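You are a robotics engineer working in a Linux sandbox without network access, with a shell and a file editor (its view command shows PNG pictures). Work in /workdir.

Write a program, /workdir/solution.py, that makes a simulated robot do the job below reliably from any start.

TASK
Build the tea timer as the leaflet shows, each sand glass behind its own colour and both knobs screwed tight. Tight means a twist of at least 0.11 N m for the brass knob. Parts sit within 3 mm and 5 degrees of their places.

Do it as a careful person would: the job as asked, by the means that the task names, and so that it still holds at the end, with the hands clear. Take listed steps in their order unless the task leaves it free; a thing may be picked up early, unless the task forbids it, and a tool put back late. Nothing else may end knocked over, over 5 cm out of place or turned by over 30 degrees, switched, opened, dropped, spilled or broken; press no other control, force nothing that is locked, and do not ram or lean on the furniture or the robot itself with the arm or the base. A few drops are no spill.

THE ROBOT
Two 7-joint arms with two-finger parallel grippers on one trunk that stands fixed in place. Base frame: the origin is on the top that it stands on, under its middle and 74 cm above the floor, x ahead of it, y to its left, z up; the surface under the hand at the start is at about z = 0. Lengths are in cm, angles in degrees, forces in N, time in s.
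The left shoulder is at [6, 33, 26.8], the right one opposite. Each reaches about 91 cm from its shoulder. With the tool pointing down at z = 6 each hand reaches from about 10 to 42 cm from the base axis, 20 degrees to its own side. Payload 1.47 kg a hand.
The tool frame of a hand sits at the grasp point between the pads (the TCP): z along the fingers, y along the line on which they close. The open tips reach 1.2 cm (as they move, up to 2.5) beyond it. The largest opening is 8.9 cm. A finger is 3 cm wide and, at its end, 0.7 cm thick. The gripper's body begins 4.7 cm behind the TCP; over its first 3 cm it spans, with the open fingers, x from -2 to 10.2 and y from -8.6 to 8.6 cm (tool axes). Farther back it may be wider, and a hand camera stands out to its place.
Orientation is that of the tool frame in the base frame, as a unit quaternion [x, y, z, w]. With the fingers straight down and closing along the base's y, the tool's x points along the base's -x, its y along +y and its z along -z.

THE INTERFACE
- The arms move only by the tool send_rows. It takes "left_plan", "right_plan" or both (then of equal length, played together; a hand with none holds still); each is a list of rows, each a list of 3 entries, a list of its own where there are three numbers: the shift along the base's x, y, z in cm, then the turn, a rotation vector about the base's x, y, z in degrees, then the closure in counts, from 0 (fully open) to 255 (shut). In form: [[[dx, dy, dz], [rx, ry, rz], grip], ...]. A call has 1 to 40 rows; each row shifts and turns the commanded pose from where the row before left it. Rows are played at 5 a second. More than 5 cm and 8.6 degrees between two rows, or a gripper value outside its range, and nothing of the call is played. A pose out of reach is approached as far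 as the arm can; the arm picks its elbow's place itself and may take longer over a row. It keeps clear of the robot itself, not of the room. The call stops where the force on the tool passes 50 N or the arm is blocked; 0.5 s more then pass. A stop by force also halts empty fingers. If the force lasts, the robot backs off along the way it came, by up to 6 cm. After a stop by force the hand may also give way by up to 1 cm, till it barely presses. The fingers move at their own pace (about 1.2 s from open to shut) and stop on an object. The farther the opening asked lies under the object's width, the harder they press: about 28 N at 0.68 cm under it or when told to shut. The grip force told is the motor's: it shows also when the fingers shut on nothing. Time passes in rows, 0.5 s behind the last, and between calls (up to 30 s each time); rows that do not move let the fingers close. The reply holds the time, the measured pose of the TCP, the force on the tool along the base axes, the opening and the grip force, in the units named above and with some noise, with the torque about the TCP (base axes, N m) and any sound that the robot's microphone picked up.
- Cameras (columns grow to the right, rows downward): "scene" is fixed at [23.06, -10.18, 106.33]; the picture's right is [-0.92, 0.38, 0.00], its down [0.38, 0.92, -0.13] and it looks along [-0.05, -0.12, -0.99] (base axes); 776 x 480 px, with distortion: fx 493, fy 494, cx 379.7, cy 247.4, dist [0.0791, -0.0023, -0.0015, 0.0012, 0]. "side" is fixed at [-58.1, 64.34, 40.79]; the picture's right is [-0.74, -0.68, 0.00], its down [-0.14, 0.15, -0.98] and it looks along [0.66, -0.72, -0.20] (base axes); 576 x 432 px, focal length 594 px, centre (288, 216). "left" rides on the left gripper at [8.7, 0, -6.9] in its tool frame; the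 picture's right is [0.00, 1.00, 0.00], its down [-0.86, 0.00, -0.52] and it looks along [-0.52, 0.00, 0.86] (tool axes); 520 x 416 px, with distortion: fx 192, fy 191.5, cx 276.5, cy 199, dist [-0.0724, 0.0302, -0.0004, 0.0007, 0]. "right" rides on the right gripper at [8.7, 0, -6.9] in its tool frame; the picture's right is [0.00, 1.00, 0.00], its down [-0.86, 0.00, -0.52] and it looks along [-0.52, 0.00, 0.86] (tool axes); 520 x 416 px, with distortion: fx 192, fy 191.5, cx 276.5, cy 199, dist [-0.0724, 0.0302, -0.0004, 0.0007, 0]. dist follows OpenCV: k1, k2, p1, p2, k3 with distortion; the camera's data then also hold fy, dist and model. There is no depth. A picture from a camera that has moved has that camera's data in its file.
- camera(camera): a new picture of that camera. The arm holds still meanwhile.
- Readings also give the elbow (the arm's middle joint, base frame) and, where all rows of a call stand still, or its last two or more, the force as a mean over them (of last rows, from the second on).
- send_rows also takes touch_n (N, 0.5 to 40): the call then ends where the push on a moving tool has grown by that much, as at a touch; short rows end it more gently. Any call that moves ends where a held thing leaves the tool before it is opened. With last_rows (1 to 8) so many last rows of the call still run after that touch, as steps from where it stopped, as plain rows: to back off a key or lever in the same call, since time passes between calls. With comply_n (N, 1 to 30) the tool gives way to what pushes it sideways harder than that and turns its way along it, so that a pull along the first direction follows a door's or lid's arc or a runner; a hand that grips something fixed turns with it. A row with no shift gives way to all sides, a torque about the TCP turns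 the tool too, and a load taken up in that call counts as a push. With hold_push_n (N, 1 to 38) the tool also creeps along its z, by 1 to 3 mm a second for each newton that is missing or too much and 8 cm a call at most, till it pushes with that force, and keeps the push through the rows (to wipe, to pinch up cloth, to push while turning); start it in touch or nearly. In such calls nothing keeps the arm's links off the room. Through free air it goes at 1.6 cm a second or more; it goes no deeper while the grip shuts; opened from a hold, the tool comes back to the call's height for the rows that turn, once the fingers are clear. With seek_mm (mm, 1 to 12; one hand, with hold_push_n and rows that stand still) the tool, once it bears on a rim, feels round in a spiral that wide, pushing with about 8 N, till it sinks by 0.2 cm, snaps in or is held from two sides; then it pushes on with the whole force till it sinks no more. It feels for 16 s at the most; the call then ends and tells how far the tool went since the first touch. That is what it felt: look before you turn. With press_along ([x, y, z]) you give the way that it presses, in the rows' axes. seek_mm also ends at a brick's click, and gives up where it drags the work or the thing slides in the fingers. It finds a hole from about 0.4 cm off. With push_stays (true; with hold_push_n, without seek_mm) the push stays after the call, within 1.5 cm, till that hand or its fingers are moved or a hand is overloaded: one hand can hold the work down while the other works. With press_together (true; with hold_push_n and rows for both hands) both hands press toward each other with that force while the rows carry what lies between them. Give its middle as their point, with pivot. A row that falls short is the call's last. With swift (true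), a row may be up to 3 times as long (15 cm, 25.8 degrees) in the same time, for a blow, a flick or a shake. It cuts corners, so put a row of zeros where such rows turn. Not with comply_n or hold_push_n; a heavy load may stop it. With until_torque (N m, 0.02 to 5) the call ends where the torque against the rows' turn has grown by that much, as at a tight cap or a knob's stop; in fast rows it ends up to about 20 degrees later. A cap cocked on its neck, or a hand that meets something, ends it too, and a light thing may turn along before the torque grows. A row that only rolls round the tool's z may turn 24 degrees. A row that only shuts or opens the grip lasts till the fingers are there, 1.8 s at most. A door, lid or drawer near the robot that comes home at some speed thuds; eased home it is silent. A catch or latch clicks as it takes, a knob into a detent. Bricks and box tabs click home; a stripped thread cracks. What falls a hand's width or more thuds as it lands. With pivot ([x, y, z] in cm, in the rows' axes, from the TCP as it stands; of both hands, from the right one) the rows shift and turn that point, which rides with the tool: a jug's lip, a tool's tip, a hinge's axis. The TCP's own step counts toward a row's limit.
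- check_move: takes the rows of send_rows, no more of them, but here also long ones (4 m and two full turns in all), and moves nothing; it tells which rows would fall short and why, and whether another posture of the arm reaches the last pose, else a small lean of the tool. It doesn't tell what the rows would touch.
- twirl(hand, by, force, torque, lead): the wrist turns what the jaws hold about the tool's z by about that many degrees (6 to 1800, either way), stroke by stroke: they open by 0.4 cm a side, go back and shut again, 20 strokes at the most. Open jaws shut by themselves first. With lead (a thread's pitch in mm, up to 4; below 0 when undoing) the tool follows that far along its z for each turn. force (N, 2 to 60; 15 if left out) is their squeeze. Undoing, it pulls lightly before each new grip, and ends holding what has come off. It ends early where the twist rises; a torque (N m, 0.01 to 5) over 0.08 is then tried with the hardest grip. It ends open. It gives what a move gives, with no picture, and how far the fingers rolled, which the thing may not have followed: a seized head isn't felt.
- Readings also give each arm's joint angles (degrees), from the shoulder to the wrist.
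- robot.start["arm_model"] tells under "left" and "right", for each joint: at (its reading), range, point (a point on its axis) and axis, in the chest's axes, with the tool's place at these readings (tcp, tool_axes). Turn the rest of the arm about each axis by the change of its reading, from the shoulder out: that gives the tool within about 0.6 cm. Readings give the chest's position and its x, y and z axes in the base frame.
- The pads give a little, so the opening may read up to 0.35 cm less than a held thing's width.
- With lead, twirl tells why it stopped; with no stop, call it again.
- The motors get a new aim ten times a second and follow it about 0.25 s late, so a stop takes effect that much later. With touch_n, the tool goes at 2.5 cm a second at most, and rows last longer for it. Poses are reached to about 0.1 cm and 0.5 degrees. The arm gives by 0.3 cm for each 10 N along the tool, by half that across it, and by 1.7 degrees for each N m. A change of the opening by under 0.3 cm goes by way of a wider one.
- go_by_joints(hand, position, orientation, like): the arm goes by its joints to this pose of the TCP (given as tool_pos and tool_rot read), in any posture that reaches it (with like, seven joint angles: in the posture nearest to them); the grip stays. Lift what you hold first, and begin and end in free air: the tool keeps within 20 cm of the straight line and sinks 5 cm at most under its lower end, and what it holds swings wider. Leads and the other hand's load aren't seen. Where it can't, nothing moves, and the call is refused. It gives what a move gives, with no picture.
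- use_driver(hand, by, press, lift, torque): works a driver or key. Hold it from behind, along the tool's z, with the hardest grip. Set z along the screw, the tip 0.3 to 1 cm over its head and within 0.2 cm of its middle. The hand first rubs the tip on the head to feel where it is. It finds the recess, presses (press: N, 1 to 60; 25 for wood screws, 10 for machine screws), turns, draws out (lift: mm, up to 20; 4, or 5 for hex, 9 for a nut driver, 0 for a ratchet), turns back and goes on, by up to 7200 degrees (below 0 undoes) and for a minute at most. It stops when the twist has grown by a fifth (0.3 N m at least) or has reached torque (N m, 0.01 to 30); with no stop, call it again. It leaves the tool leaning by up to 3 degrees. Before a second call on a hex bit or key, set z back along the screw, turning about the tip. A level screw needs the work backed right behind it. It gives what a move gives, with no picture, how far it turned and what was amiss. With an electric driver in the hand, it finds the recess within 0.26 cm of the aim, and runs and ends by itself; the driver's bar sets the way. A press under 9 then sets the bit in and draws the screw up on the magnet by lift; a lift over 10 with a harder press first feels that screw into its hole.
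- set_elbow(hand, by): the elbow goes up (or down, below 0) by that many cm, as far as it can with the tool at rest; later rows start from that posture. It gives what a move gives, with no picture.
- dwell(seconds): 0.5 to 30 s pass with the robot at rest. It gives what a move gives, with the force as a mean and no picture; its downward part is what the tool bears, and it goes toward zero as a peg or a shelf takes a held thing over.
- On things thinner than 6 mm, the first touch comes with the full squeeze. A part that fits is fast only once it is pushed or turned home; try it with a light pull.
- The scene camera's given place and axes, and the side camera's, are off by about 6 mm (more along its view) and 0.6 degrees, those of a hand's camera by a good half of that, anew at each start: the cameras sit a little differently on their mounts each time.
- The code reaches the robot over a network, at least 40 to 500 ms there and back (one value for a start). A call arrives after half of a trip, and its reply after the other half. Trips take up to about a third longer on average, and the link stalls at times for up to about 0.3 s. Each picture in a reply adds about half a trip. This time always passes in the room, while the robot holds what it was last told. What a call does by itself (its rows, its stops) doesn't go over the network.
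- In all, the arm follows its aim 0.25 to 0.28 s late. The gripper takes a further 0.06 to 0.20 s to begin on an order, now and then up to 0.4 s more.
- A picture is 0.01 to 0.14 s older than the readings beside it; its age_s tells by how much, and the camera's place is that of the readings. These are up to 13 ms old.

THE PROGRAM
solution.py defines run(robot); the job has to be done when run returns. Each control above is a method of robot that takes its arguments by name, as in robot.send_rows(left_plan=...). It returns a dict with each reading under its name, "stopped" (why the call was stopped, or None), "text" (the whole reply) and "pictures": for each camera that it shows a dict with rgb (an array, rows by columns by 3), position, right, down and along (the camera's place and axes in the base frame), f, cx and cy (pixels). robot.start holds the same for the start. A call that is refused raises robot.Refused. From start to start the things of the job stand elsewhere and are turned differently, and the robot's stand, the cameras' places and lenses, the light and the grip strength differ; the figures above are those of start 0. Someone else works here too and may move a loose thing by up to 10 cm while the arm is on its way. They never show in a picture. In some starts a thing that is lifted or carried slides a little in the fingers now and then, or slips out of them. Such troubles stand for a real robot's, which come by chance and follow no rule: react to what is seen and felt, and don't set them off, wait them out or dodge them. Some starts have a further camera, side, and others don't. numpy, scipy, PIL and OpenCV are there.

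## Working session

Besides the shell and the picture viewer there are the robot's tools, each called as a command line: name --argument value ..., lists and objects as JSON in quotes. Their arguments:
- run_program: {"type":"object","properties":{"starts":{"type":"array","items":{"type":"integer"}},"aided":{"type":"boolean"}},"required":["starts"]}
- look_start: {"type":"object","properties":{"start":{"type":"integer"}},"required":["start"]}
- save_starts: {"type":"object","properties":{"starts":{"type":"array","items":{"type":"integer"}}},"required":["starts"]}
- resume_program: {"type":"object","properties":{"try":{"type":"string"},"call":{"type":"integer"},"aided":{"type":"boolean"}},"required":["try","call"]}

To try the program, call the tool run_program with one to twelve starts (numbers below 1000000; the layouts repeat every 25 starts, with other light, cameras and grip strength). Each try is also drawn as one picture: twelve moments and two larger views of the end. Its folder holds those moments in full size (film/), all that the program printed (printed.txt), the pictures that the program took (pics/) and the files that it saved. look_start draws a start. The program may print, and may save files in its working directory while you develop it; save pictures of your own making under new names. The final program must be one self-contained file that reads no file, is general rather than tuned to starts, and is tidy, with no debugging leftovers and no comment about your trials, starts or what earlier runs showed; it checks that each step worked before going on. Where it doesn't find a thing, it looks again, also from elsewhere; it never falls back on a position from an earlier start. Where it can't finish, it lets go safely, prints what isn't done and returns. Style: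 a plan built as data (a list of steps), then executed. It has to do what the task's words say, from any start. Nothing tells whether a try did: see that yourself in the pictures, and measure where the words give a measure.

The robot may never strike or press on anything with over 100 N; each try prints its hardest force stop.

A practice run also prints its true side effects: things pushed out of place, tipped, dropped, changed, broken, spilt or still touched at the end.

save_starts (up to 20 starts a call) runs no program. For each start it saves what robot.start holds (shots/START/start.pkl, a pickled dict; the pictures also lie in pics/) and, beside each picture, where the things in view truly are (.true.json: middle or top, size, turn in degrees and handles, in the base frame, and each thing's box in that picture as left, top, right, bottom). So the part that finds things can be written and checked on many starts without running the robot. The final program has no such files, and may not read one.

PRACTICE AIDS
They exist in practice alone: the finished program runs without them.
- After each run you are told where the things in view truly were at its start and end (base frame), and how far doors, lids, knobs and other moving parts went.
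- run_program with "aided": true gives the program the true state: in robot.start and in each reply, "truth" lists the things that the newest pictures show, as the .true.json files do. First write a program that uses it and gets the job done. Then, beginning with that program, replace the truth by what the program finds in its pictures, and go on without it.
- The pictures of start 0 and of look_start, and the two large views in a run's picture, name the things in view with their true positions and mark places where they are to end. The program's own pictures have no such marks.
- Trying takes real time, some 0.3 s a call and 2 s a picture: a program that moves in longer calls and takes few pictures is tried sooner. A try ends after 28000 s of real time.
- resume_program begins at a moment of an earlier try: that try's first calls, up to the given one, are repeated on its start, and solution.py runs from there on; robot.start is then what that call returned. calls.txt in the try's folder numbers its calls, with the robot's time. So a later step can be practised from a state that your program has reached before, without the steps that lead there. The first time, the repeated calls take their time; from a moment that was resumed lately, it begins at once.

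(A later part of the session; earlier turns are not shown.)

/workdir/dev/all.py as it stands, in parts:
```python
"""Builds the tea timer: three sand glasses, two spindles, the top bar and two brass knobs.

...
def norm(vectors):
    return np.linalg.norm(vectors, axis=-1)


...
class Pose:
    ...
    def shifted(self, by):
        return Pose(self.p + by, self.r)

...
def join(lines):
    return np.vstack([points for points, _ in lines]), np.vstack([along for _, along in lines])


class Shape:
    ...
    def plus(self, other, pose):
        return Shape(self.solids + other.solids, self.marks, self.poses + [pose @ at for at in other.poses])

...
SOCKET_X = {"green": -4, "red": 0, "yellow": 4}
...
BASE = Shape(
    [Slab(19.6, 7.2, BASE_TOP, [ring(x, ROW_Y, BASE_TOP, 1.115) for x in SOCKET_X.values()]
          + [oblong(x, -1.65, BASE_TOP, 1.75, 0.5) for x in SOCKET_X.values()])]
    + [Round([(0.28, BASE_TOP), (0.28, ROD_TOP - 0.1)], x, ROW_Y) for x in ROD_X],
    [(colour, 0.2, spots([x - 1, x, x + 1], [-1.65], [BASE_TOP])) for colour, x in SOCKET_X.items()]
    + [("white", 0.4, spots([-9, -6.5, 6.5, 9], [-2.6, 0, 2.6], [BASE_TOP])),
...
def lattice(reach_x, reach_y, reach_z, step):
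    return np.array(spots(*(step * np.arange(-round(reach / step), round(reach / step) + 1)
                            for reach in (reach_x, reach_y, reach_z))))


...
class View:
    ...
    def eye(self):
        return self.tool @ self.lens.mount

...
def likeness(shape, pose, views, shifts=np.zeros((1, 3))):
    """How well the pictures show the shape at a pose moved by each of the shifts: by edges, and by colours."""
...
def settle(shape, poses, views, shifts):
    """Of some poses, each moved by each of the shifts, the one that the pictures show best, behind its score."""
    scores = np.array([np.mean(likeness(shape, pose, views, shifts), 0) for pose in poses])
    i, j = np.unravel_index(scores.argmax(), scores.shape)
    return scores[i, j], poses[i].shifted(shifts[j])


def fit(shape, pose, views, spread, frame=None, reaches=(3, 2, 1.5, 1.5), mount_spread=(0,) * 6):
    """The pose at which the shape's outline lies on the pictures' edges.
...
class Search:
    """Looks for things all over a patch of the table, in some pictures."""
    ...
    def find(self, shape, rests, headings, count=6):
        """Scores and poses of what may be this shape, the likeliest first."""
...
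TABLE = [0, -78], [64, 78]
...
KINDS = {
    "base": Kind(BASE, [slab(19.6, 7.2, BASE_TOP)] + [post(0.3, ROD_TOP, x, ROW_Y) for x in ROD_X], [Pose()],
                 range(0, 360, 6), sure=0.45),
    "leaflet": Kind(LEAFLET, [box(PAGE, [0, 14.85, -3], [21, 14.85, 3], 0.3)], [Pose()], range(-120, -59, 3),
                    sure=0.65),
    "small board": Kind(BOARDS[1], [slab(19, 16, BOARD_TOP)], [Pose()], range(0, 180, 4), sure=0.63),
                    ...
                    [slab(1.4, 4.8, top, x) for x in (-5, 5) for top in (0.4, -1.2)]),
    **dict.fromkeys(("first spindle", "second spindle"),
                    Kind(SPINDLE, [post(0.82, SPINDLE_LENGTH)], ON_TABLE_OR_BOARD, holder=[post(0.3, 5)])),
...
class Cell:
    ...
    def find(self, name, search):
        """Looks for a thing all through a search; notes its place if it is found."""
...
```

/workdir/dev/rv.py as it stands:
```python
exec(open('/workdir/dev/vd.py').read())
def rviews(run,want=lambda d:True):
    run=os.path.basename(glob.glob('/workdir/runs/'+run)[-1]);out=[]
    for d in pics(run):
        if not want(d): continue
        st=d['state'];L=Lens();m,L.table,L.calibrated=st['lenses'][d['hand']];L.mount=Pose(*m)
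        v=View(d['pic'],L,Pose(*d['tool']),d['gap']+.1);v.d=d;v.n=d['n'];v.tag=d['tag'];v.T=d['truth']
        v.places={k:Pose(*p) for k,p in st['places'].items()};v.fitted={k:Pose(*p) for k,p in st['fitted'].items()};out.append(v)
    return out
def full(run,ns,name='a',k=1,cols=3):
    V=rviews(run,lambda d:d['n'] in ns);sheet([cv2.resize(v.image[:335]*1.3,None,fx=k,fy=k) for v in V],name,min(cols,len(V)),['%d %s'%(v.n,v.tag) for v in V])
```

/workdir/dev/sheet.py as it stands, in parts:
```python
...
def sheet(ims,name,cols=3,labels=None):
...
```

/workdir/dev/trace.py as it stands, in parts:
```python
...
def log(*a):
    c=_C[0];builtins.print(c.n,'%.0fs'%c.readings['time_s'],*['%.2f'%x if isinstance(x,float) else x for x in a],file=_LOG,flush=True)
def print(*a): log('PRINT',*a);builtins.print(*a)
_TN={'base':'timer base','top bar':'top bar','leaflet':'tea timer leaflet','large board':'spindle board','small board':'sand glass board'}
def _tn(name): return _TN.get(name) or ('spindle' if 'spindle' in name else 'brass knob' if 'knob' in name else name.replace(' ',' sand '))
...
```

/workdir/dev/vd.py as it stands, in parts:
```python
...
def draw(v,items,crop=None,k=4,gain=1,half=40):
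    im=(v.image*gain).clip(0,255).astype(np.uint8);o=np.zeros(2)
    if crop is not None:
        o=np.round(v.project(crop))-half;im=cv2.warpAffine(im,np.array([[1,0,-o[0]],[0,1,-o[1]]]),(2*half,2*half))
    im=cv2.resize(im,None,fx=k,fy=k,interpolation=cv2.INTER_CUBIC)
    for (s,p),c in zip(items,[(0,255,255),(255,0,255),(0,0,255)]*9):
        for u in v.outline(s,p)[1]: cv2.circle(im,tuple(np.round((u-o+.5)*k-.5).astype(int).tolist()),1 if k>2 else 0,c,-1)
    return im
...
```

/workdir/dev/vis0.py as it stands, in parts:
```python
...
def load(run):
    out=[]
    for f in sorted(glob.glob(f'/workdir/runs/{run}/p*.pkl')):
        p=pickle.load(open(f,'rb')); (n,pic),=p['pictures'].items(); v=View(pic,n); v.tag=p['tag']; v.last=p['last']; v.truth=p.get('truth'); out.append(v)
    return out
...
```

```bash
cd /workdir && cat > dev/sum.sh <<'E'
for d in /workdir/runs/$1*; do echo "== $(basename $d) $(tail -1 $d/log.txt) taps: $(grep " tap " $d/log.txt | awk '{print $3,$4}' | uniq -c | awk '{printf "%s ",$1}') pushes: $(grep " seated " $d/log.txt | awk '{print $3,$4}' | uniq -c | awk '{printf "%s ",$1}')"; grep "TROUBLE\|EXC\|Trouble\|Error\|PRINT\| find \| truth\|stopped\|false snug\|thud" $d/log.txt | grep -v "find base True" | cut -c1-150 | head -${2:-12}; done
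E
sh dev/sum.sh 027
```

```text
== 027_start150 494 864s end taps: 1 1 1 1 1 2 1 1  pushes: 1 3 11 
== 027_start151 490 850s end taps: 1 1 1 1 1 1 1 1  pushes: 1 1 6 
== 027_start152 76 113s end taps:  pushes: 
35 48s find small board False
35 48s find second spindle False
56 81s find leaflet False
76 113s find leaflet False
76 113s EXC Traceback (most recent call last):
    raise Trouble(f"not in sight: {', '.join(missing)}")
<run_path>.Trouble: not in sight: leaflet
== 027_start155 491 863s end taps: 1 1 2 1 2 2 2 3  pushes: 1 1 1 
== 027_start156 335 446s end taps: 1 1 1 2 2 1  pushes: 1 1 1 
267 355s send_rows ['heard: thud']
268 356s go_by_joints ['stopped (right hand): the held thing left the tool; the commanded pose is now the measured one']
268 356s TROUBLE the right arm was stopped on its way: stopped (right hand): the held thing left the tool; the commanded pose is now the measured one
280 368s find first knob True [0.83 0.81] [ 37.75 -37.21   0.  ] 0.00 T-est [-0.25  0.31  0.05] tilt 87
280 368s truth [([37.5, -36.9, 1.0], 87), ([26.5, -44.4, 1.9], 0)]
290 383s TROUBLE the fingers missed the first knob
295 390s truth [([37.6, -36.9, 1.0], 87), ([26.5, -44.4, 1.9], 0)]
305 405s TROUBLE the fingers missed the first knob
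310 412s truth [([37.7, -36.9, 1.0], 87), ([26.5, -44.4, 1.9], 0)]
320 425s TROUBLE the fingers missed the first knob
325 432s truth [([37.8, -36.9, 1.0], 87), ([26.5, -44.4, 1.9], 0)]
335 446s TROUBLE the fingers missed the first knob
== 027_start157 508 906s end taps: 1 1 3 1 1 1 1 4  pushes: 1 1 1 
487 872s second knob false snug 10 
== 027_start158 508 956s end taps: 1 1 1 1 1 2 5 4  pushes: 1 1 1 
224 343s send_rows ['stopped in row 5 (right hand): the held thing left the tool; the commanded pose is now the measured one']
224 343s TROUBLE the right arm's move ended early: stopped in row 5 (right hand): the held thing left the tool; the commanded pose is now the measured
238 360s find top bar True [0.84 0.99] [ 21.95 -46.8    2.1 ] 0.00 T-est [0.05 0.   0.  ] tilt 0
238 360s truth [([22.0, -46.8, 2.5], 0)]
== 027_start161 627 1057s end taps: 1 7 1 1 20 1 2 7  pushes: 5 9 5 
203 288s TROUBLE the base isn't where it should be
215 300s truth [([25.9, 0.3, 25.9], 0), ([31.1, -30.3, 5.2], 0)]
309 435s TROUBLE the second spindle doesn't go in
312 437s truth [([20.3, -6.2, 6.5], 0), ([20.8, 9.4, 25.8], 2)]
== 027_start162 474 800s end taps: 1 1 1 1 1 1 1 2  pushes: 2 6 1 
== 027_start163 277 343s end taps: 1 1 3  pushes: 18 
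170 225s TROUBLE the yellow glass doesn't go all the way down
173 228s truth [([18.4, -10.3, 25.0], 0)]
213 276s TROUBLE the base isn't where it should be
224 285s truth [([22.0, -13.3, 26.0], 15), ([29.6, -45.5, 5.2], 0)]
229 292s TROUBLE the base isn't where it should be
240 302s truth [([21.9, -13.2, 26.2], 15), ([29.6, -45.5, 5.2], 0)]
245 310s TROUBLE the base isn't where it should be
256 319s truth [([22.0, -13.2, 26.3], 14), ([29.6, -45.5, 5.2], 0)]
261 326s TROUBLE the base isn't where it should be
272 336s truth [([21.9, -13.3, 26.3], 14), ([29.6, -45.5, 5.2], 0)]
277 343s TROUBLE the base isn't where it should be
277 343s EXC Traceback (most recent call last):
```

```bash
cd /workdir && f() { sed 's/ glass//; s/ spindle/S/; s/depth/d/; s/  */ /g; s/T-est//' | cut -c1-135; }; awk '$1>=120 && $1<=230' runs/027_start163/log.txt | f | awk 'NR<12 || NR>22'; echo; awk '$1>=190 && $1<=330' runs/027_start161/log.txt | f | grep -v "confirm base True" | head -48
cat > dev/a5.py <<'E'
exec(open('/workdir/dev/rv.py').read())
ims=[]
for run,ns in [('027_start163',(213,229)),('027_start161',(203,))]:
    for v in rviews(run,lambda d:d['n'] in ns):
        s=BASE
        for k,p in v.fitted.items(): s=s.plus(KINDS[k].shape,p)
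        ims.append(draw(v,[(s,v.places['base'])],v.tool([0,0,6]),2,1.3,110))
sheet(ims,'a',3)
E
python dev/a5.py
```

```text
129 180s confirm base True [0.76 0.97] d [-0.02 0.04] 0.1  [-0.01 -0.01 0. ] tilt 0 yaw -0.5
129 180s yellow in hand 0.81 0.84 [-0.05 0.01 -0.18] [ 0.03 0.45 -0. ]  [ 0.03 -0.01 -0.31] tilt 0
132 183s confirm base True [0.73 0.96] d [ 0.04 -0.11] -0.1  [-0.06 0.1 0. ] tilt 0 yaw -0.3
132 183s yellow in hand 0.75 0.79 [ 0.02 0.01 -0.18] [0.02 0. 0. ]  [-0.01 0. -0.26] tilt 0
134 187s yellow tap [0. 0.] d 0.53 at [-0.05 -0.05]  [-0.04 -0.03 -0.32] tilt 0
136 189s yellow seated 0.26 [-0.4 -0.4 0.9]  [-0.01 -0.04 -0.31] tilt 1
138 192s yellow seated 0.26 [-1.1 0.3 -0.1]  [-0.05 -0.04 -0.31] tilt 0
140 194s yellow seated 0.26 [-0.9 0.5 1. ]  [-0. 0.07 -0.31] tilt 0
142 196s yellow seated 0.28 [0.2 0.6 1. ]  [-0.04 0. -0.33] tilt 0
144 198s yellow seated 0.27 [ 0.3 -0.3 0. ]  [ 0. -0.01 -0.32] tilt 0
146 200s yellow seated 0.28 [-0.9 -0.4 0.4]  [-0.04 -0.04 -0.33] tilt 1
170 225s yellow seated 0.26 [-0.1 -0.3 1.4]  [-0.03 0.02 -0.31] tilt 1
170 225s TROUBLE the yellow doesn't go all the way down
173 228s truth [([18.4, -10.3, 25.0], 0)]
178 232s confirm base True [0.77 0.97] d [-0.05 0.08] 0.1  [-0.01 0.02 0. ] tilt 0 yaw -0.4
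178 232s yellow in hand 0.83 0.86 [-0.02 -0. -0.17] [-0. 0.25 -0. ]  [ 0.01 0.02 -0.33] tilt 0
181 234s confirm base True [0.73 0.97] d [ 0.04 -0.06] -0.0  [-0.05 0.08 0. ] tilt 0 yaw -0.4
181 234s yellow in hand 0.76 0.80 [ 0. 0.01 -0.19] [0.02 0. 0. ]  [ 0.02 0.02 -0.32] tilt 0
183 238s yellow tap [0. 0.] d 0.08 at [0.03 0.03]  [-0.04 0. -0.07] tilt 0
185 242s yellow tap [-0.04 0. ] d 0.71 at [-0.08 -0.05]  [-0. 0.02 -0.14] tilt 0
191 248s confirm base True [0.75 0.93] d [-0.03 0.02] 0.0  [-0.02 0.06 0. ] tilt 0 yaw -0.4
191 248s yellow check [0.68 1. ] [-0.01 -0. 0.04]  [-0.06 0.05 -0.05] tilt 0 
191 248s ===== firstS right lean 15 [-0.63 0. 8.37] 0.17 [ 21. -41. -5. 139. -16. 90. 123.] cpu 4
201 261s confirm firstS True [0.69 0.89] d [-0.04 0.06] 0.0  [-0.03 0.02 -0.03] tilt 0
213 276s confirm base False [0.38 0.44] d [0. 0.] 0.0  [-0.02 0.06 0. ] tilt 0 yaw -0.4
213 276s TROUBLE the base isn't where it should be
224 285s find base True [0.64 0.94] [ 17.29 -13.21 0. ] 0.00  [0.01 0.01 0. ] tilt 0 yaw -0.5
224 285s truth [([22.0, -13.3, 26.0], 15), ([29.6, -45.5, 5.2], 0)]
229 292s confirm base False [0.38 0.44] d [0. 0.] 0.0  [0.01 0.01 0. ] tilt 0 yaw -0.5
229 292s TROUBLE the base isn't where it should be

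200 286s firstS in hand 0.27 0.27 [0.11 0.02 0.02] [-0.03 -0.87 -0. ]  [-0.03 0.01 -0. ] tilt 0
203 288s confirm base False [0.38 0.45] d [0. 0.] 0.0  [-0.02 -0.06 0. ] tilt 0 yaw -0.3
203 288s TROUBLE the base isn't where it should be
215 300s find base True [0.57 0.87] [21.06 1.73 0. ] 0.00  [ 0.04 -0.03 0. ] tilt 0 yaw -0.5
215 300s truth [([25.9, 0.3, 25.9], 0), ([31.1, -30.3, 5.2], 0)]
220 306s firstS in hand 0.33 0.33 [0.06 0.03 0.01] [-0.02 -0.48 -0. ]  [-0.04 -0.08 0.05] tilt 0
223 309s firstS in hand 0.30 0.30 [0.05 0.03 0.06] [-0.02 0. -0. ]  [ 0.02 -0.06 -0.03] tilt 0
225 314s firstS tap [0. 0.] d 0.91 at [0.01 0.03]  [-0.04 -0.06 -0.02] tilt 0
227 316s firstS seated 9.43 [-0.5 -1.3 0.5]  [0.01 0. 0.04] tilt 2
229 318s firstS seated 9.46 [-0.2 -2.5 -0.1]  [0.03 0.08 0.02] tilt 2
231 320s firstS seated 9.44 [-0.3 -0.5 0.4]  [-0.02 0.07 0.03] tilt 2
233 323s firstS seated 9.41 [ 0. -0.9 0.4]  [0.02 0.06 0.07] tilt 1
235 330s firstS seated -0.03 [ 0.2 0.8 -0.8]  [-0.01 0.02 0. ] tilt 1
241 336s firstS check [ 0.75 -0.25] [-0.01 0. -0.03]  [-0. 0.01 -0.03] tilt 0 
241 336s ===== secondS right lean 0 [0. 0. 8.45] 0.16 [ 6. -46. 0. 142. 0. 83. 6.] cpu 3
253 353s confirm secondS True [0.76 1. ] d [0.05 0. ] 0.0  [-0.03 -0.01 -0.03] tilt 0
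265 369s secondS in hand 0.28 0.28 [ 0.03 -0. -0.02] [-0.03 -0.18 -0. ]  [-0.01 0.06 -0.05] tilt 0
268 371s secondS in hand 0.26 0.26 [ 0.02 -0. -0. ] [-0.02 -0. 0. ]  [ 0.01 -0.05 0.05] tilt 0
270 375s secondS tap [0. 0.] d 0.05 at [-0.14 -0.18]  [-0.03 0.03 0.02] tilt 0
272 378s secondS tap [0. 0.] d 0.06 at [-0.02 -0.24]  [-0.02 0.02 0.04] tilt 0
274 382s secondS tap [0. 0.] d 0.13 at [-0.07 -0.12]  [0. 0.05 0. ] tilt 0
279 389s secondS caught [-1.57 0.07]  [0.03 0.05 0.02] tilt 1
281 392s secondS tap [0. 0.] d 0.04 at [ 0.03 -0.28]  [-0.06 -0.01 0.01] tilt 1
283 395s secondS tap [0. 0.] d 0.03 at [-0.08 -0.2 ]  [-0.05 -0.03 0. ] tilt 1
285 398s secondS tap [0. 0.] d 0.04 at [-0.04 -0.3 ]  [ 0.04 -0.04 0.01] tilt 1
287 401s secondS tap [0. 0.] d 0.04 at [-0.06 -0.25]  [-0.01 -0.05 0.01] tilt 1
289 404s secondS tap [0. 0.] d 0.05 at [-0.07 -0.23]  [ 0.02 -0.05 0.02] tilt 1
291 407s secondS tap [0. 0.] d 0.05 at [-0.11 -0.31]  [-0.05 0.02 0.02] tilt 1
293 410s secondS tap [0. 0.] d 0.03 at [-0.09 -0.31]  [-0.05 0.01 0. ] tilt 1
295 413s secondS tap [0. 0.] d 0.03 at [-0.2 -0.24]  [-0.06 -0.02 0. ] tilt 1
297 416s secondS tap [0. 0.] d 0.05 at [-0.03 -0.25]  [-0.01 -0.07 0.02] tilt 1
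299 419s secondS tap [0. 0.] d 0.04 at [-0.08 -0.25]  [-0. -0.02 0.01] tilt 1
301 422s secondS tap [0. 0.] d 0.03 at [-0.1 -0.25]  [ 0.01 -0.01 0. ] tilt 1
303 425s secondS tap [0. 0.] d 0.04 at [-0.13 -0.24]  [-0.08 0.03 0.01] tilt 1
305 429s secondS tap [0. 0.] d 0.04 at [-0.11 -0.18]  [-0.02 -0.01 0.01] tilt 1
307 432s secondS tap [0. 0.] d 0.02 at [-0.14 -0.22]  [-0.05 -0.07 -0.01] tilt 1
309 435s secondS tap [0. 0.] d 0.05 at [-0.04 -0.26]  [-0.02 -0.05 0.02] tilt 1
309 435s TROUBLE the secondS doesn't go in
312 437s truth [([20.3, -6.2, 6.5], 0), ([20.8, 9.4, 25.8], 2)]
317 441s secondS in hand 0.26 0.27 [ 0.18 0.01 -0.05] [ 0.01 -1.12 0. ]  [-0.06 -0.09 -0.02] tilt 1
320 444s secondS in hand 0.26 0.26 [0.03 0. 0.03] [0.01 0. 0. ]  [ 0.01 -0.12 0.03] tilt 3
322 448s secondS tap [0. 0.] d 0.08 at [-0.09 0.03]  [-0.05 -0.1 0.06] tilt 3
324 452s secondS tap [0.04 0. ] d 0.87 at [0.14 0.03]  [-0.03 -0.11 0.05] tilt 2
326 455s secondS seated 9.41 [0.8 0.9 0.3]  [ 0.01 -0.07 0.07] tilt 2
328 457s secondS seated 9.34 [ 0.3 -0.7 0.1]  [ 0.02 -0.09 0.04] tilt 2
330 459s secondS seated 9.40 [-0.4 1.4 0.5]  [-0.04 -0.15 0.08] tilt 3
```

View /workdir/pics/a.png

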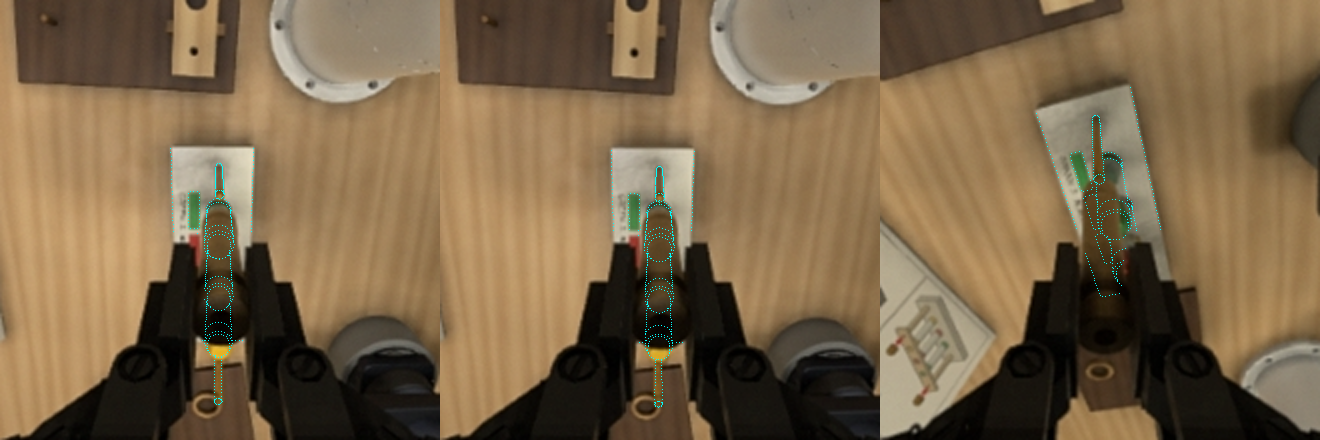

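```bash
cd /workdir && f() { sed 's/ glass//; s/ spindle/S/; s/depth/d/; s/  */ /g; s/T-est//' | cut -c1-135; }; for r in 150 151 161; do grep "top bar \(seated\|tap\|in hand\|check\)\|= top bar" runs/027_start$r/log.txt | f | cut -d' ' -f5-; done; grep -h "second spindle seated" runs/027_start162/log.txt | f
python - <<'E'
import re,glob,numpy as np
for f in sorted(glob.glob('/workdir/runs/027*/log.txt')):
    D={}
    for l in open(f):
        m=re.match(r'\d+ \d+s (\w+ \w+) tap \[(.*?)\] depth (\S+) at \[(.*?)\]',l)
        if m: D.setdefault(m[1],[]).append(np.array(m[4].split(),float)-np.array(m[2].split(),float))
    print(f[-11:-8],' '.join('%d:%d,%d'%(len(v),*np.round(100*np.mean(v,0))) for v in D.values()))
E
```

```text
bar right lean 25 [-1.04 0. 2.05] 1.24 [ -40. -33. -8. 135. 14. 94. -131.] cpu 1
in hand 0.62 0.62 [0.04 0.01 0.08] [0. 0.97 0.02]  [ 0.03 0.05 -0.04] tilt 0
in hand 0.63 0.63 [0.05 0.02 0.1 ] [-0. 0.77 0.04]  [ 0.01 -0.04 0.02] tilt 0
tap [0. 0.] d 0.09 at [ 0. -0.01]  [-0. 0.02 -0.01] tilt 0
tap [-0.04 0. ] d 0.15 at [-0.07 -0.05]  [ 0.01 -0.07 0.05] tilt 0
seated 0.76 [0.5 1.4 0.9]  [-0. 0. 0.09] tilt 0
seated 0.81 [-1. 1.9 0.1]  [-0.02 0.01 0.04] tilt 0
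seated 0.79 [1.3 1.7 0.5]  [ 0.03 -0.03 0.06] tilt 0
seated 0.78 [0. 0.2 0.8]  [-0.01 0.01 0.07] tilt 0
seated 0.75 [0.6 0. 0.7]  [0. 0.02 0.1 ] tilt 0
seated 0.75 [-1. 0.1 1. ]  [0.03 0.03 0.1 ] tilt 0
seated 0.76 [ 1. -0.3 1.1]  [0.05 0.03 0.09] tilt 0
seated 0.72 [-0.4 0.1 0.3]  [-0.03 0.02 0.13] tilt 0
seated 0.33 [ 3.3 -2.5 0.4]  [ 0.01 -0.03 0.12] tilt 3
seated 0.34 [0.8 2.3 0.5]  [0.02 0.01 0.11] tilt 0
seated -0.08 [-0.4 0.5 0.9]  [0.01 0.03 0.13] tilt 0
check [0.77 0.54] [-0.02 0. 0.06]  [0.03 0.05 0.05] tilt 0 
bar right lean 25 [-1.04 0. 2.05] 1.40 [ -24. -30. -21. 131. 6. 97. -139.] cpu 1
in hand 0.58 0.59 [-0.01 -0. -0.17] [-0. 0.84 -0.04]  [ 0.11 -0.09 -0.16] tilt 0
in hand 0.66 0.67 [-0. 0.01 -0.19] [ 0. 1.02 -0.03]  [ 0.11 -0.08 -0.16] tilt 0
tap [0. 0.] d 0.80 at [0.05 0.01]  [ 0.11 -0.05 0. ] tilt 1
seated 0.81 [0.5 0. 0.3]  [ 0.09 -0.06 0.04] tilt 0
seated 0.82 [0. 0.6 0.4]  [ 0.06 -0.02 0.03] tilt 0
seated 0.79 [-1.4 0.3 1. ]  [ 0.09 -0.05 0.06] tilt 0
seated 0.44 [-0.4 -0.6 1.6]  [ 0.07 -0.07 0.01] tilt 3
seated 0.41 [-0.3 0.1 0.4]  [ 0.04 -0.03 0.04] tilt 2
seated 0.01 [-0.5 -1.4 -0.1]  [ 0.05 -0.03 0.04] tilt 0
check [0.68 0.57] [0.01 0.01 0.01]  [0.05 0.02 0.05] tilt 0 
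bar right lean 25 [1.04 0. 2.05] 1.57 [ 79. -31. -21. 131. -21. 102. -24.] cpu 1
in hand 0.78 0.78 [-0.01 0.01 0.03] [-0. 0.27 -0.08]  [-0. -0.04 -0.03] tilt 0
in hand 0.79 0.79 [-0.01 0.01 0.03] [-0. 0.31 -0.11]  [-0. -0.1 0.03] tilt 0
tap [0. 0.] d 0.87 at [0. 0.01]  [-0.01 -0.09 -0.03] tilt 0
seated 0.79 [0. 0.1 0.3]  [-0.01 -0.09 0.06] tilt 0
seated 0.81 [1.7 2.2 0.3]  [-0.01 -0.1 0.04] tilt 0
seated 0.79 [0.9 0.6 0.5]  [-0.01 -0.09 0.06] tilt 0
seated 0.42 [-0.2 0. 0.3]  [-0.03 -0. 0.03] tilt 2
seated -0.01 [-1. 2.5 0.4]  [-0.06 -0.06 0.06] tilt 0
check [0.82 0.62] [-0.01 0.01 0.01]  [-0.04 -0.1 0.05] tilt 0 
204 262s secondS seated 9.40 [-0.2 1.2 0.4]  [-0.02 0.08 0.07] tilt 1
206 264s secondS seated 9.42 [-1.1 -0.8 0.5]  [ 0.02 -0.02 0.05] tilt 1
208 266s secondS seated 9.41 [ 0.1 1.3 -0.6]  [ 0.01 -0.01 0.07] tilt 1
210 268s secondS seated 9.41 [-1.9 1. -0.7]  [ 0.01 -0.03 0.07] tilt 1
212 270s secondS seated 9.37 [0.1 0.5 0.2]  [0.04 0.02 0.11] tilt 0
214 277s secondS seated -0.08 [-0.4 -0.7 0.4]  [-0.01 0. 0.06] tilt 0
150 1:-2,1 1:3,8 1:0,2 1:3,0 1:-2,1 2:-2,-3 1:-1,2 1:-5,4
151 1:1,-3 1:1,3 1:5,-5 1:-2,1 1:7,-1 1:5,1 1:1,1 1:1,0
152 
155 1:-1,-3 1:4,6 2:0,-2 1:-3,-2 2:-4,0 2:6,8 2:1,-2 3:5,1
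156 1:2,0 1:-1,3 1:-1,2 2:1,2 2:4,4 1:2,-9
157 1:-4,5 1:-3,-3 3:0,4 1:-1,0 1:3,-7 1:0,-3 1:-3,-4 4:-1,-3
158 1:1,1 1:-5,6 1:-2,1 1:-8,-3 1:-1,-7 2:2,6 5:0,-1 4:0,1
161 1:-1,-7 7:3,4 1:-5,-5 1:1,3 20:-7,-21 1:0,1 2:4,2 7:0,-2
162 1:3,-4 1:-1,8 1:2,-2 1:-1,3 1:2,-9 1:2,-1 1:-4,2 2:2,0
163 1:-3,4 1:-6,-2 3:-2,-2
```

```bash
cd /workdir && cat > dev/a6.py <<'E'
exec(open('/workdir/dev/rv.py').read())
ims=[];lab=[]
for v in rviews('027_start156',lambda d:268<d['n']<300):
    p=np.array([37.5,-36.9,1.0])
    ims.append(draw(v,[],p,6,1.5,22));lab.append('%d %.0f'%(v.n,norm(v.eye.p-p)))
    p=np.array([26.5,-44.4,1.9])
    ims.append(draw(v,[],p,6,1.5,22));lab.append('up %.0f'%(norm(v.eye.p-p)))
sheet(ims[::2]+ims[1::2],'a',len(ims)//2,lab[::2]+lab[1::2])
E
python dev/a6.py; awk '$1>=250 && $1<=291' runs/027_start156/log.txt | cut -c1-140 | grep -v TROUBLE; sed -n '255,270p' runs/027_start156/calls.txt | cut -c1-100
```

```text
250 328s confirm base True [0.69 0.13] d [0.02 0.04] -0.1 T-est [ 0.07 -0.06  0.  ] tilt 0 yaw -0.0
250 328s top bar check [0.69 0.51] [-0.01  0.01  0.06] T-est [0.01 0.05 0.05] tilt 0 
250 328s ===== first knob right lean 0 [0.   0.   2.65] 8.18 [  24.  -54.  -27.  141.  -22.   90. -142.] cpu 5
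260 343s confirm first knob True [0.86 0.94] d [0.05 0.21] 0.0 T-est [0.02 0.04 0.05] tilt 0
267 355s send_rows ['heard: thud']
268 356s go_by_joints ['stopped (right hand): the held thing left the tool; the commanded pose is now the measured one']
280 368s find first knob True [0.83 0.81] [ 37.75 -37.21   0.  ] 0.00 T-est [-0.25  0.31  0.05] tilt 87
280 368s truth [([37.5, -36.9, 1.0], 87), ([26.5, -44.4, 1.9], 0)]
280 368s ===== first knob right lean 0 [0.   0.   2.65] 3.84 [-34. -34.  21. 133.  11.  79. -94.] cpu 2
287 378s confirm first knob True [0.73 0.97] d [-0.13  0.19] 0.0 T-est [-0.12  0.13  0.05] tilt 87
255 338.6 s go_by_joints
256 338.7 s check_move
257 339.7 s send_rows
258 341.9 s send_rows
259 342.8 s send_rows
260 342.9 s camera
261 344.2 s send_rows
262 346.9 s send_rows
263 348.3 s send_rows
264 350.7 s send_rows
265 353.3 s send_rows
266 353.5 s check_move
267 354.6 s send_rows
268 355.6 s go_by_joints
269 357.0 s send_rows
270 357.9 s send_rows
```

View /workdir/pics/a.png

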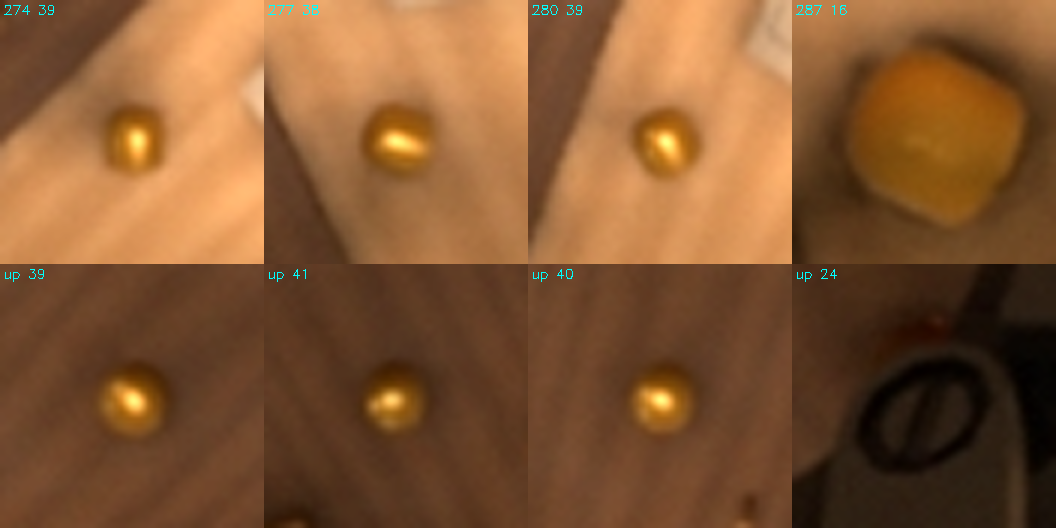

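```bash
cd /workdir && cat > dev/a7.py <<'E'
exec(open('/workdir/dev/rv.py').read())
TN={'base':'timer base','top bar':'top bar','first spindle':'spindle','first knob':'brass knob',**{c+' glass':c+' sand glass' for c in SOCKET_X}}
for f in sorted(sum([glob.glob('/workdir/runs/'+a+'*') for a in sys.argv[1:]],[])):
    run=os.path.basename(f)
    st=pickle.load(open(f+'/state.pkl','rb'));n0=min(st) if st else 36
    V=rviews(run,lambda d:d['hand']=='right' and d['n']<=n0)
    for v in V: v.lens=V[-1].lens
    T=sum([v.T for v in V],[])
    S=Search(V,*TABLE);out=run[-3:]+' %d'%len(V)
    for name,tn in TN.items():
        k=KINDS[name];c=np.array([t['centre'][:2] for t in T if t['name']==tn])
        F=S.find(k.shape,k.rests,k.headings)
        ok=[norm(c-p.p[:2]).min()<.7 for s,p in F]
        out+=' |%s %s/%d'%(name[:1]+name[-4],','.join('%d'%(100*s) for (s,p),o in zip(F,ok) if o),100*max([s for (s,p),o in zip(F,ok) if not o]+[0]))
    print(out,flush=True)
E
python dev/a7.py 025 027
```

```text
103 7 |bb 74/17 |t  75/51 |fn 75,72/46 |fk 86,85/34 |gl 77/0 |rl 74/11 |yl /71
104 7 |bb 85/21 |t  87/62 |fn 81,67/48 |fk 86,77/46 |gl 80/12 |rl 76/25 |yl 71/33
109 7 |bb 83/23 |t  76/59 |fn 78,70/51 |fk 85,79/35 |gl 76/8 |rl 73/15 |yl 71/19
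110 7 |bb 83/22 |t  86/61 |fn 82,73/47 |fk 85,61/37 |gl 78/0 |rl 76/22 |yl 73/28
114 7 |bb 86/21 |t  87/61 |fn 82,72/48 |fk 85,82/39 |gl 80/11 |rl 76/12 |yl 74/18
127 4 |bb 84/21 |t  81/56 |fn 74,72/49 |fk 79,75/68 |gl 72/19 |rl /79 |yl 71/31
150 7 |bb 84/20 |t  75/56 |fn 84,70/51 |fk 77,75/43 |gl 79/0 |rl 77/0 |yl 72/23
151 7 |bb 83/20 |t  85/60 |fn 75,75/47 |fk 87,80/36 |gl 75/11 |rl 77/13 |yl 70/30
152 6 |bb 82/20 |t  78/54 |fn 69,56/41 |fk 72,58/68 |gl 67/12 |rl 73/18 |yl /68
155 7 |bb 86/19 |t  84/58 |fn 82,70/48 |fk 86,82/47 |gl 75/19 |rl 78/16 |yl 72/19
156 7 |bb 80/16 |t  74/55 |fn 80,61/48 |fk 79,77/32 |gl 75/0 |rl 77/22 |yl 74/20
157 7 |bb 82/22 |t  83/45 |fn 77,74/49 |fk 79,78/44 |gl 82/0 |rl 76/17 |yl 77/41
158 7 |bb 86/20 |t  76/55 |fn 80,70/46 |fk 84,75/36 |gl 78/10 |rl 76/11 |yl 72/25
161 7 |bb 85/23 |t  84/49 |fn 76,76/37 |fk 80,80/46 |gl 80/11 |rl 75/14 |yl 76/23
162 7 |bb 78/25 |t  77/55 |fn 72,63/46 |fk 81,79/40 |gl 76/16 |rl 77/21 |yl 73/28
163 7 |bb 83/22 |t  86/62 |fn 81,73/45 |fk 83,83/33 |gl 79/14 |rl 73/25 |yl 72/23
```

```bash
cd /workdir && cat > dev/a8.py <<'E'
exec(open('/workdir/dev/rv.py').read())
for f in sorted(sum([glob.glob('/workdir/runs/'+a+'*') for a in sys.argv[1:]],[])):
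    run=os.path.basename(f);out=run[-3:]
    st=pickle.load(open(f+'/state.pkl','rb'))
    for v in rviews(run,lambda d:d['tag']=='pick')[:8]:
        name=st[max(n for n in st if n<v.n)]['name'];k=KINDS[name];p=v.places[name];sc=[]
        for dz in (0,-.9,.9):
            q=settle(k.shape,[p.shifted(dz*Z)],[v],lattice(1.2,1.2,0,.15))[1]
            q=fit(k.shape,q,[v],[1,1,0,0,0,3*(len(k.headings)>1)]);sc.append(likeness(k.shape,q,[v])[0][0])
        out+=' |%s %d %d %d'%(name[:1]+name[-4],100*sc[0],100*(sc[0]-sc[1]),100*(sc[0]-sc[2]))
    print(out,flush=True)
E
python dev/a8.py 027
```

```text
150 |gl 77 0 4 |rl 76 0 5 |yl 68 2 4 |fn 71 0 5 |sn 79 1 5 |t  93 29 31 |fk 92 3 2 |sk 90 2 8
151 |gl 74 0 6 |rl 72 2 3 |yl 71 3 2 |fn 73 1 8 |sn 74 0 6 |t  89 37 34 |fk 84 6 0 |sk 84 4 11
152
155 |gl 77 1 6 |rl 77 2 2 |yl 76 1 4 |fn 75 1 4 |sn 84 1 6 |t  88 36 39 |fk 81 6 7 |sk 90 5 2
156 |gl 72 1 3 |rl 72 2 2 |yl 74 2 3 |fn 72 0 5 |sn 71 -1 7 |t  90 33 29 |fk 86 9 1 |fk 73 3 4
157 |gl 66 0 12 |rl 76 0 6 |yl 63 0 13 |fn 68 1 8 |sn 72 4 6 |t  80 51 52 |fk 84 10 6 |sk 78 13 5
158 |gl 77 1 4 |rl 69 2 2 |yl 71 2 7 |fn 74 3 4 |sn 75 3 4 |t  76 46 47 |t  78 50 47 |fk 79 3 7
161 |gl 68 2 7 |rl 77 2 3 |yl 65 0 8 |fn 74 0 3 |sn 75 3 6 |t  78 47 54 |fk 86 8 6 |sk 81 5 7
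162 |gl 74 2 9 |rl 68 2 3 |yl 71 2 9 |fn 71 0 4 |sn 72 -2 8 |t  81 54 46 |fk 77 4 4 |sk 84 5 6
163 |gl 76 1 5 |rl 73 0 4 |yl 74 2 3 |fn 69 0 2
```

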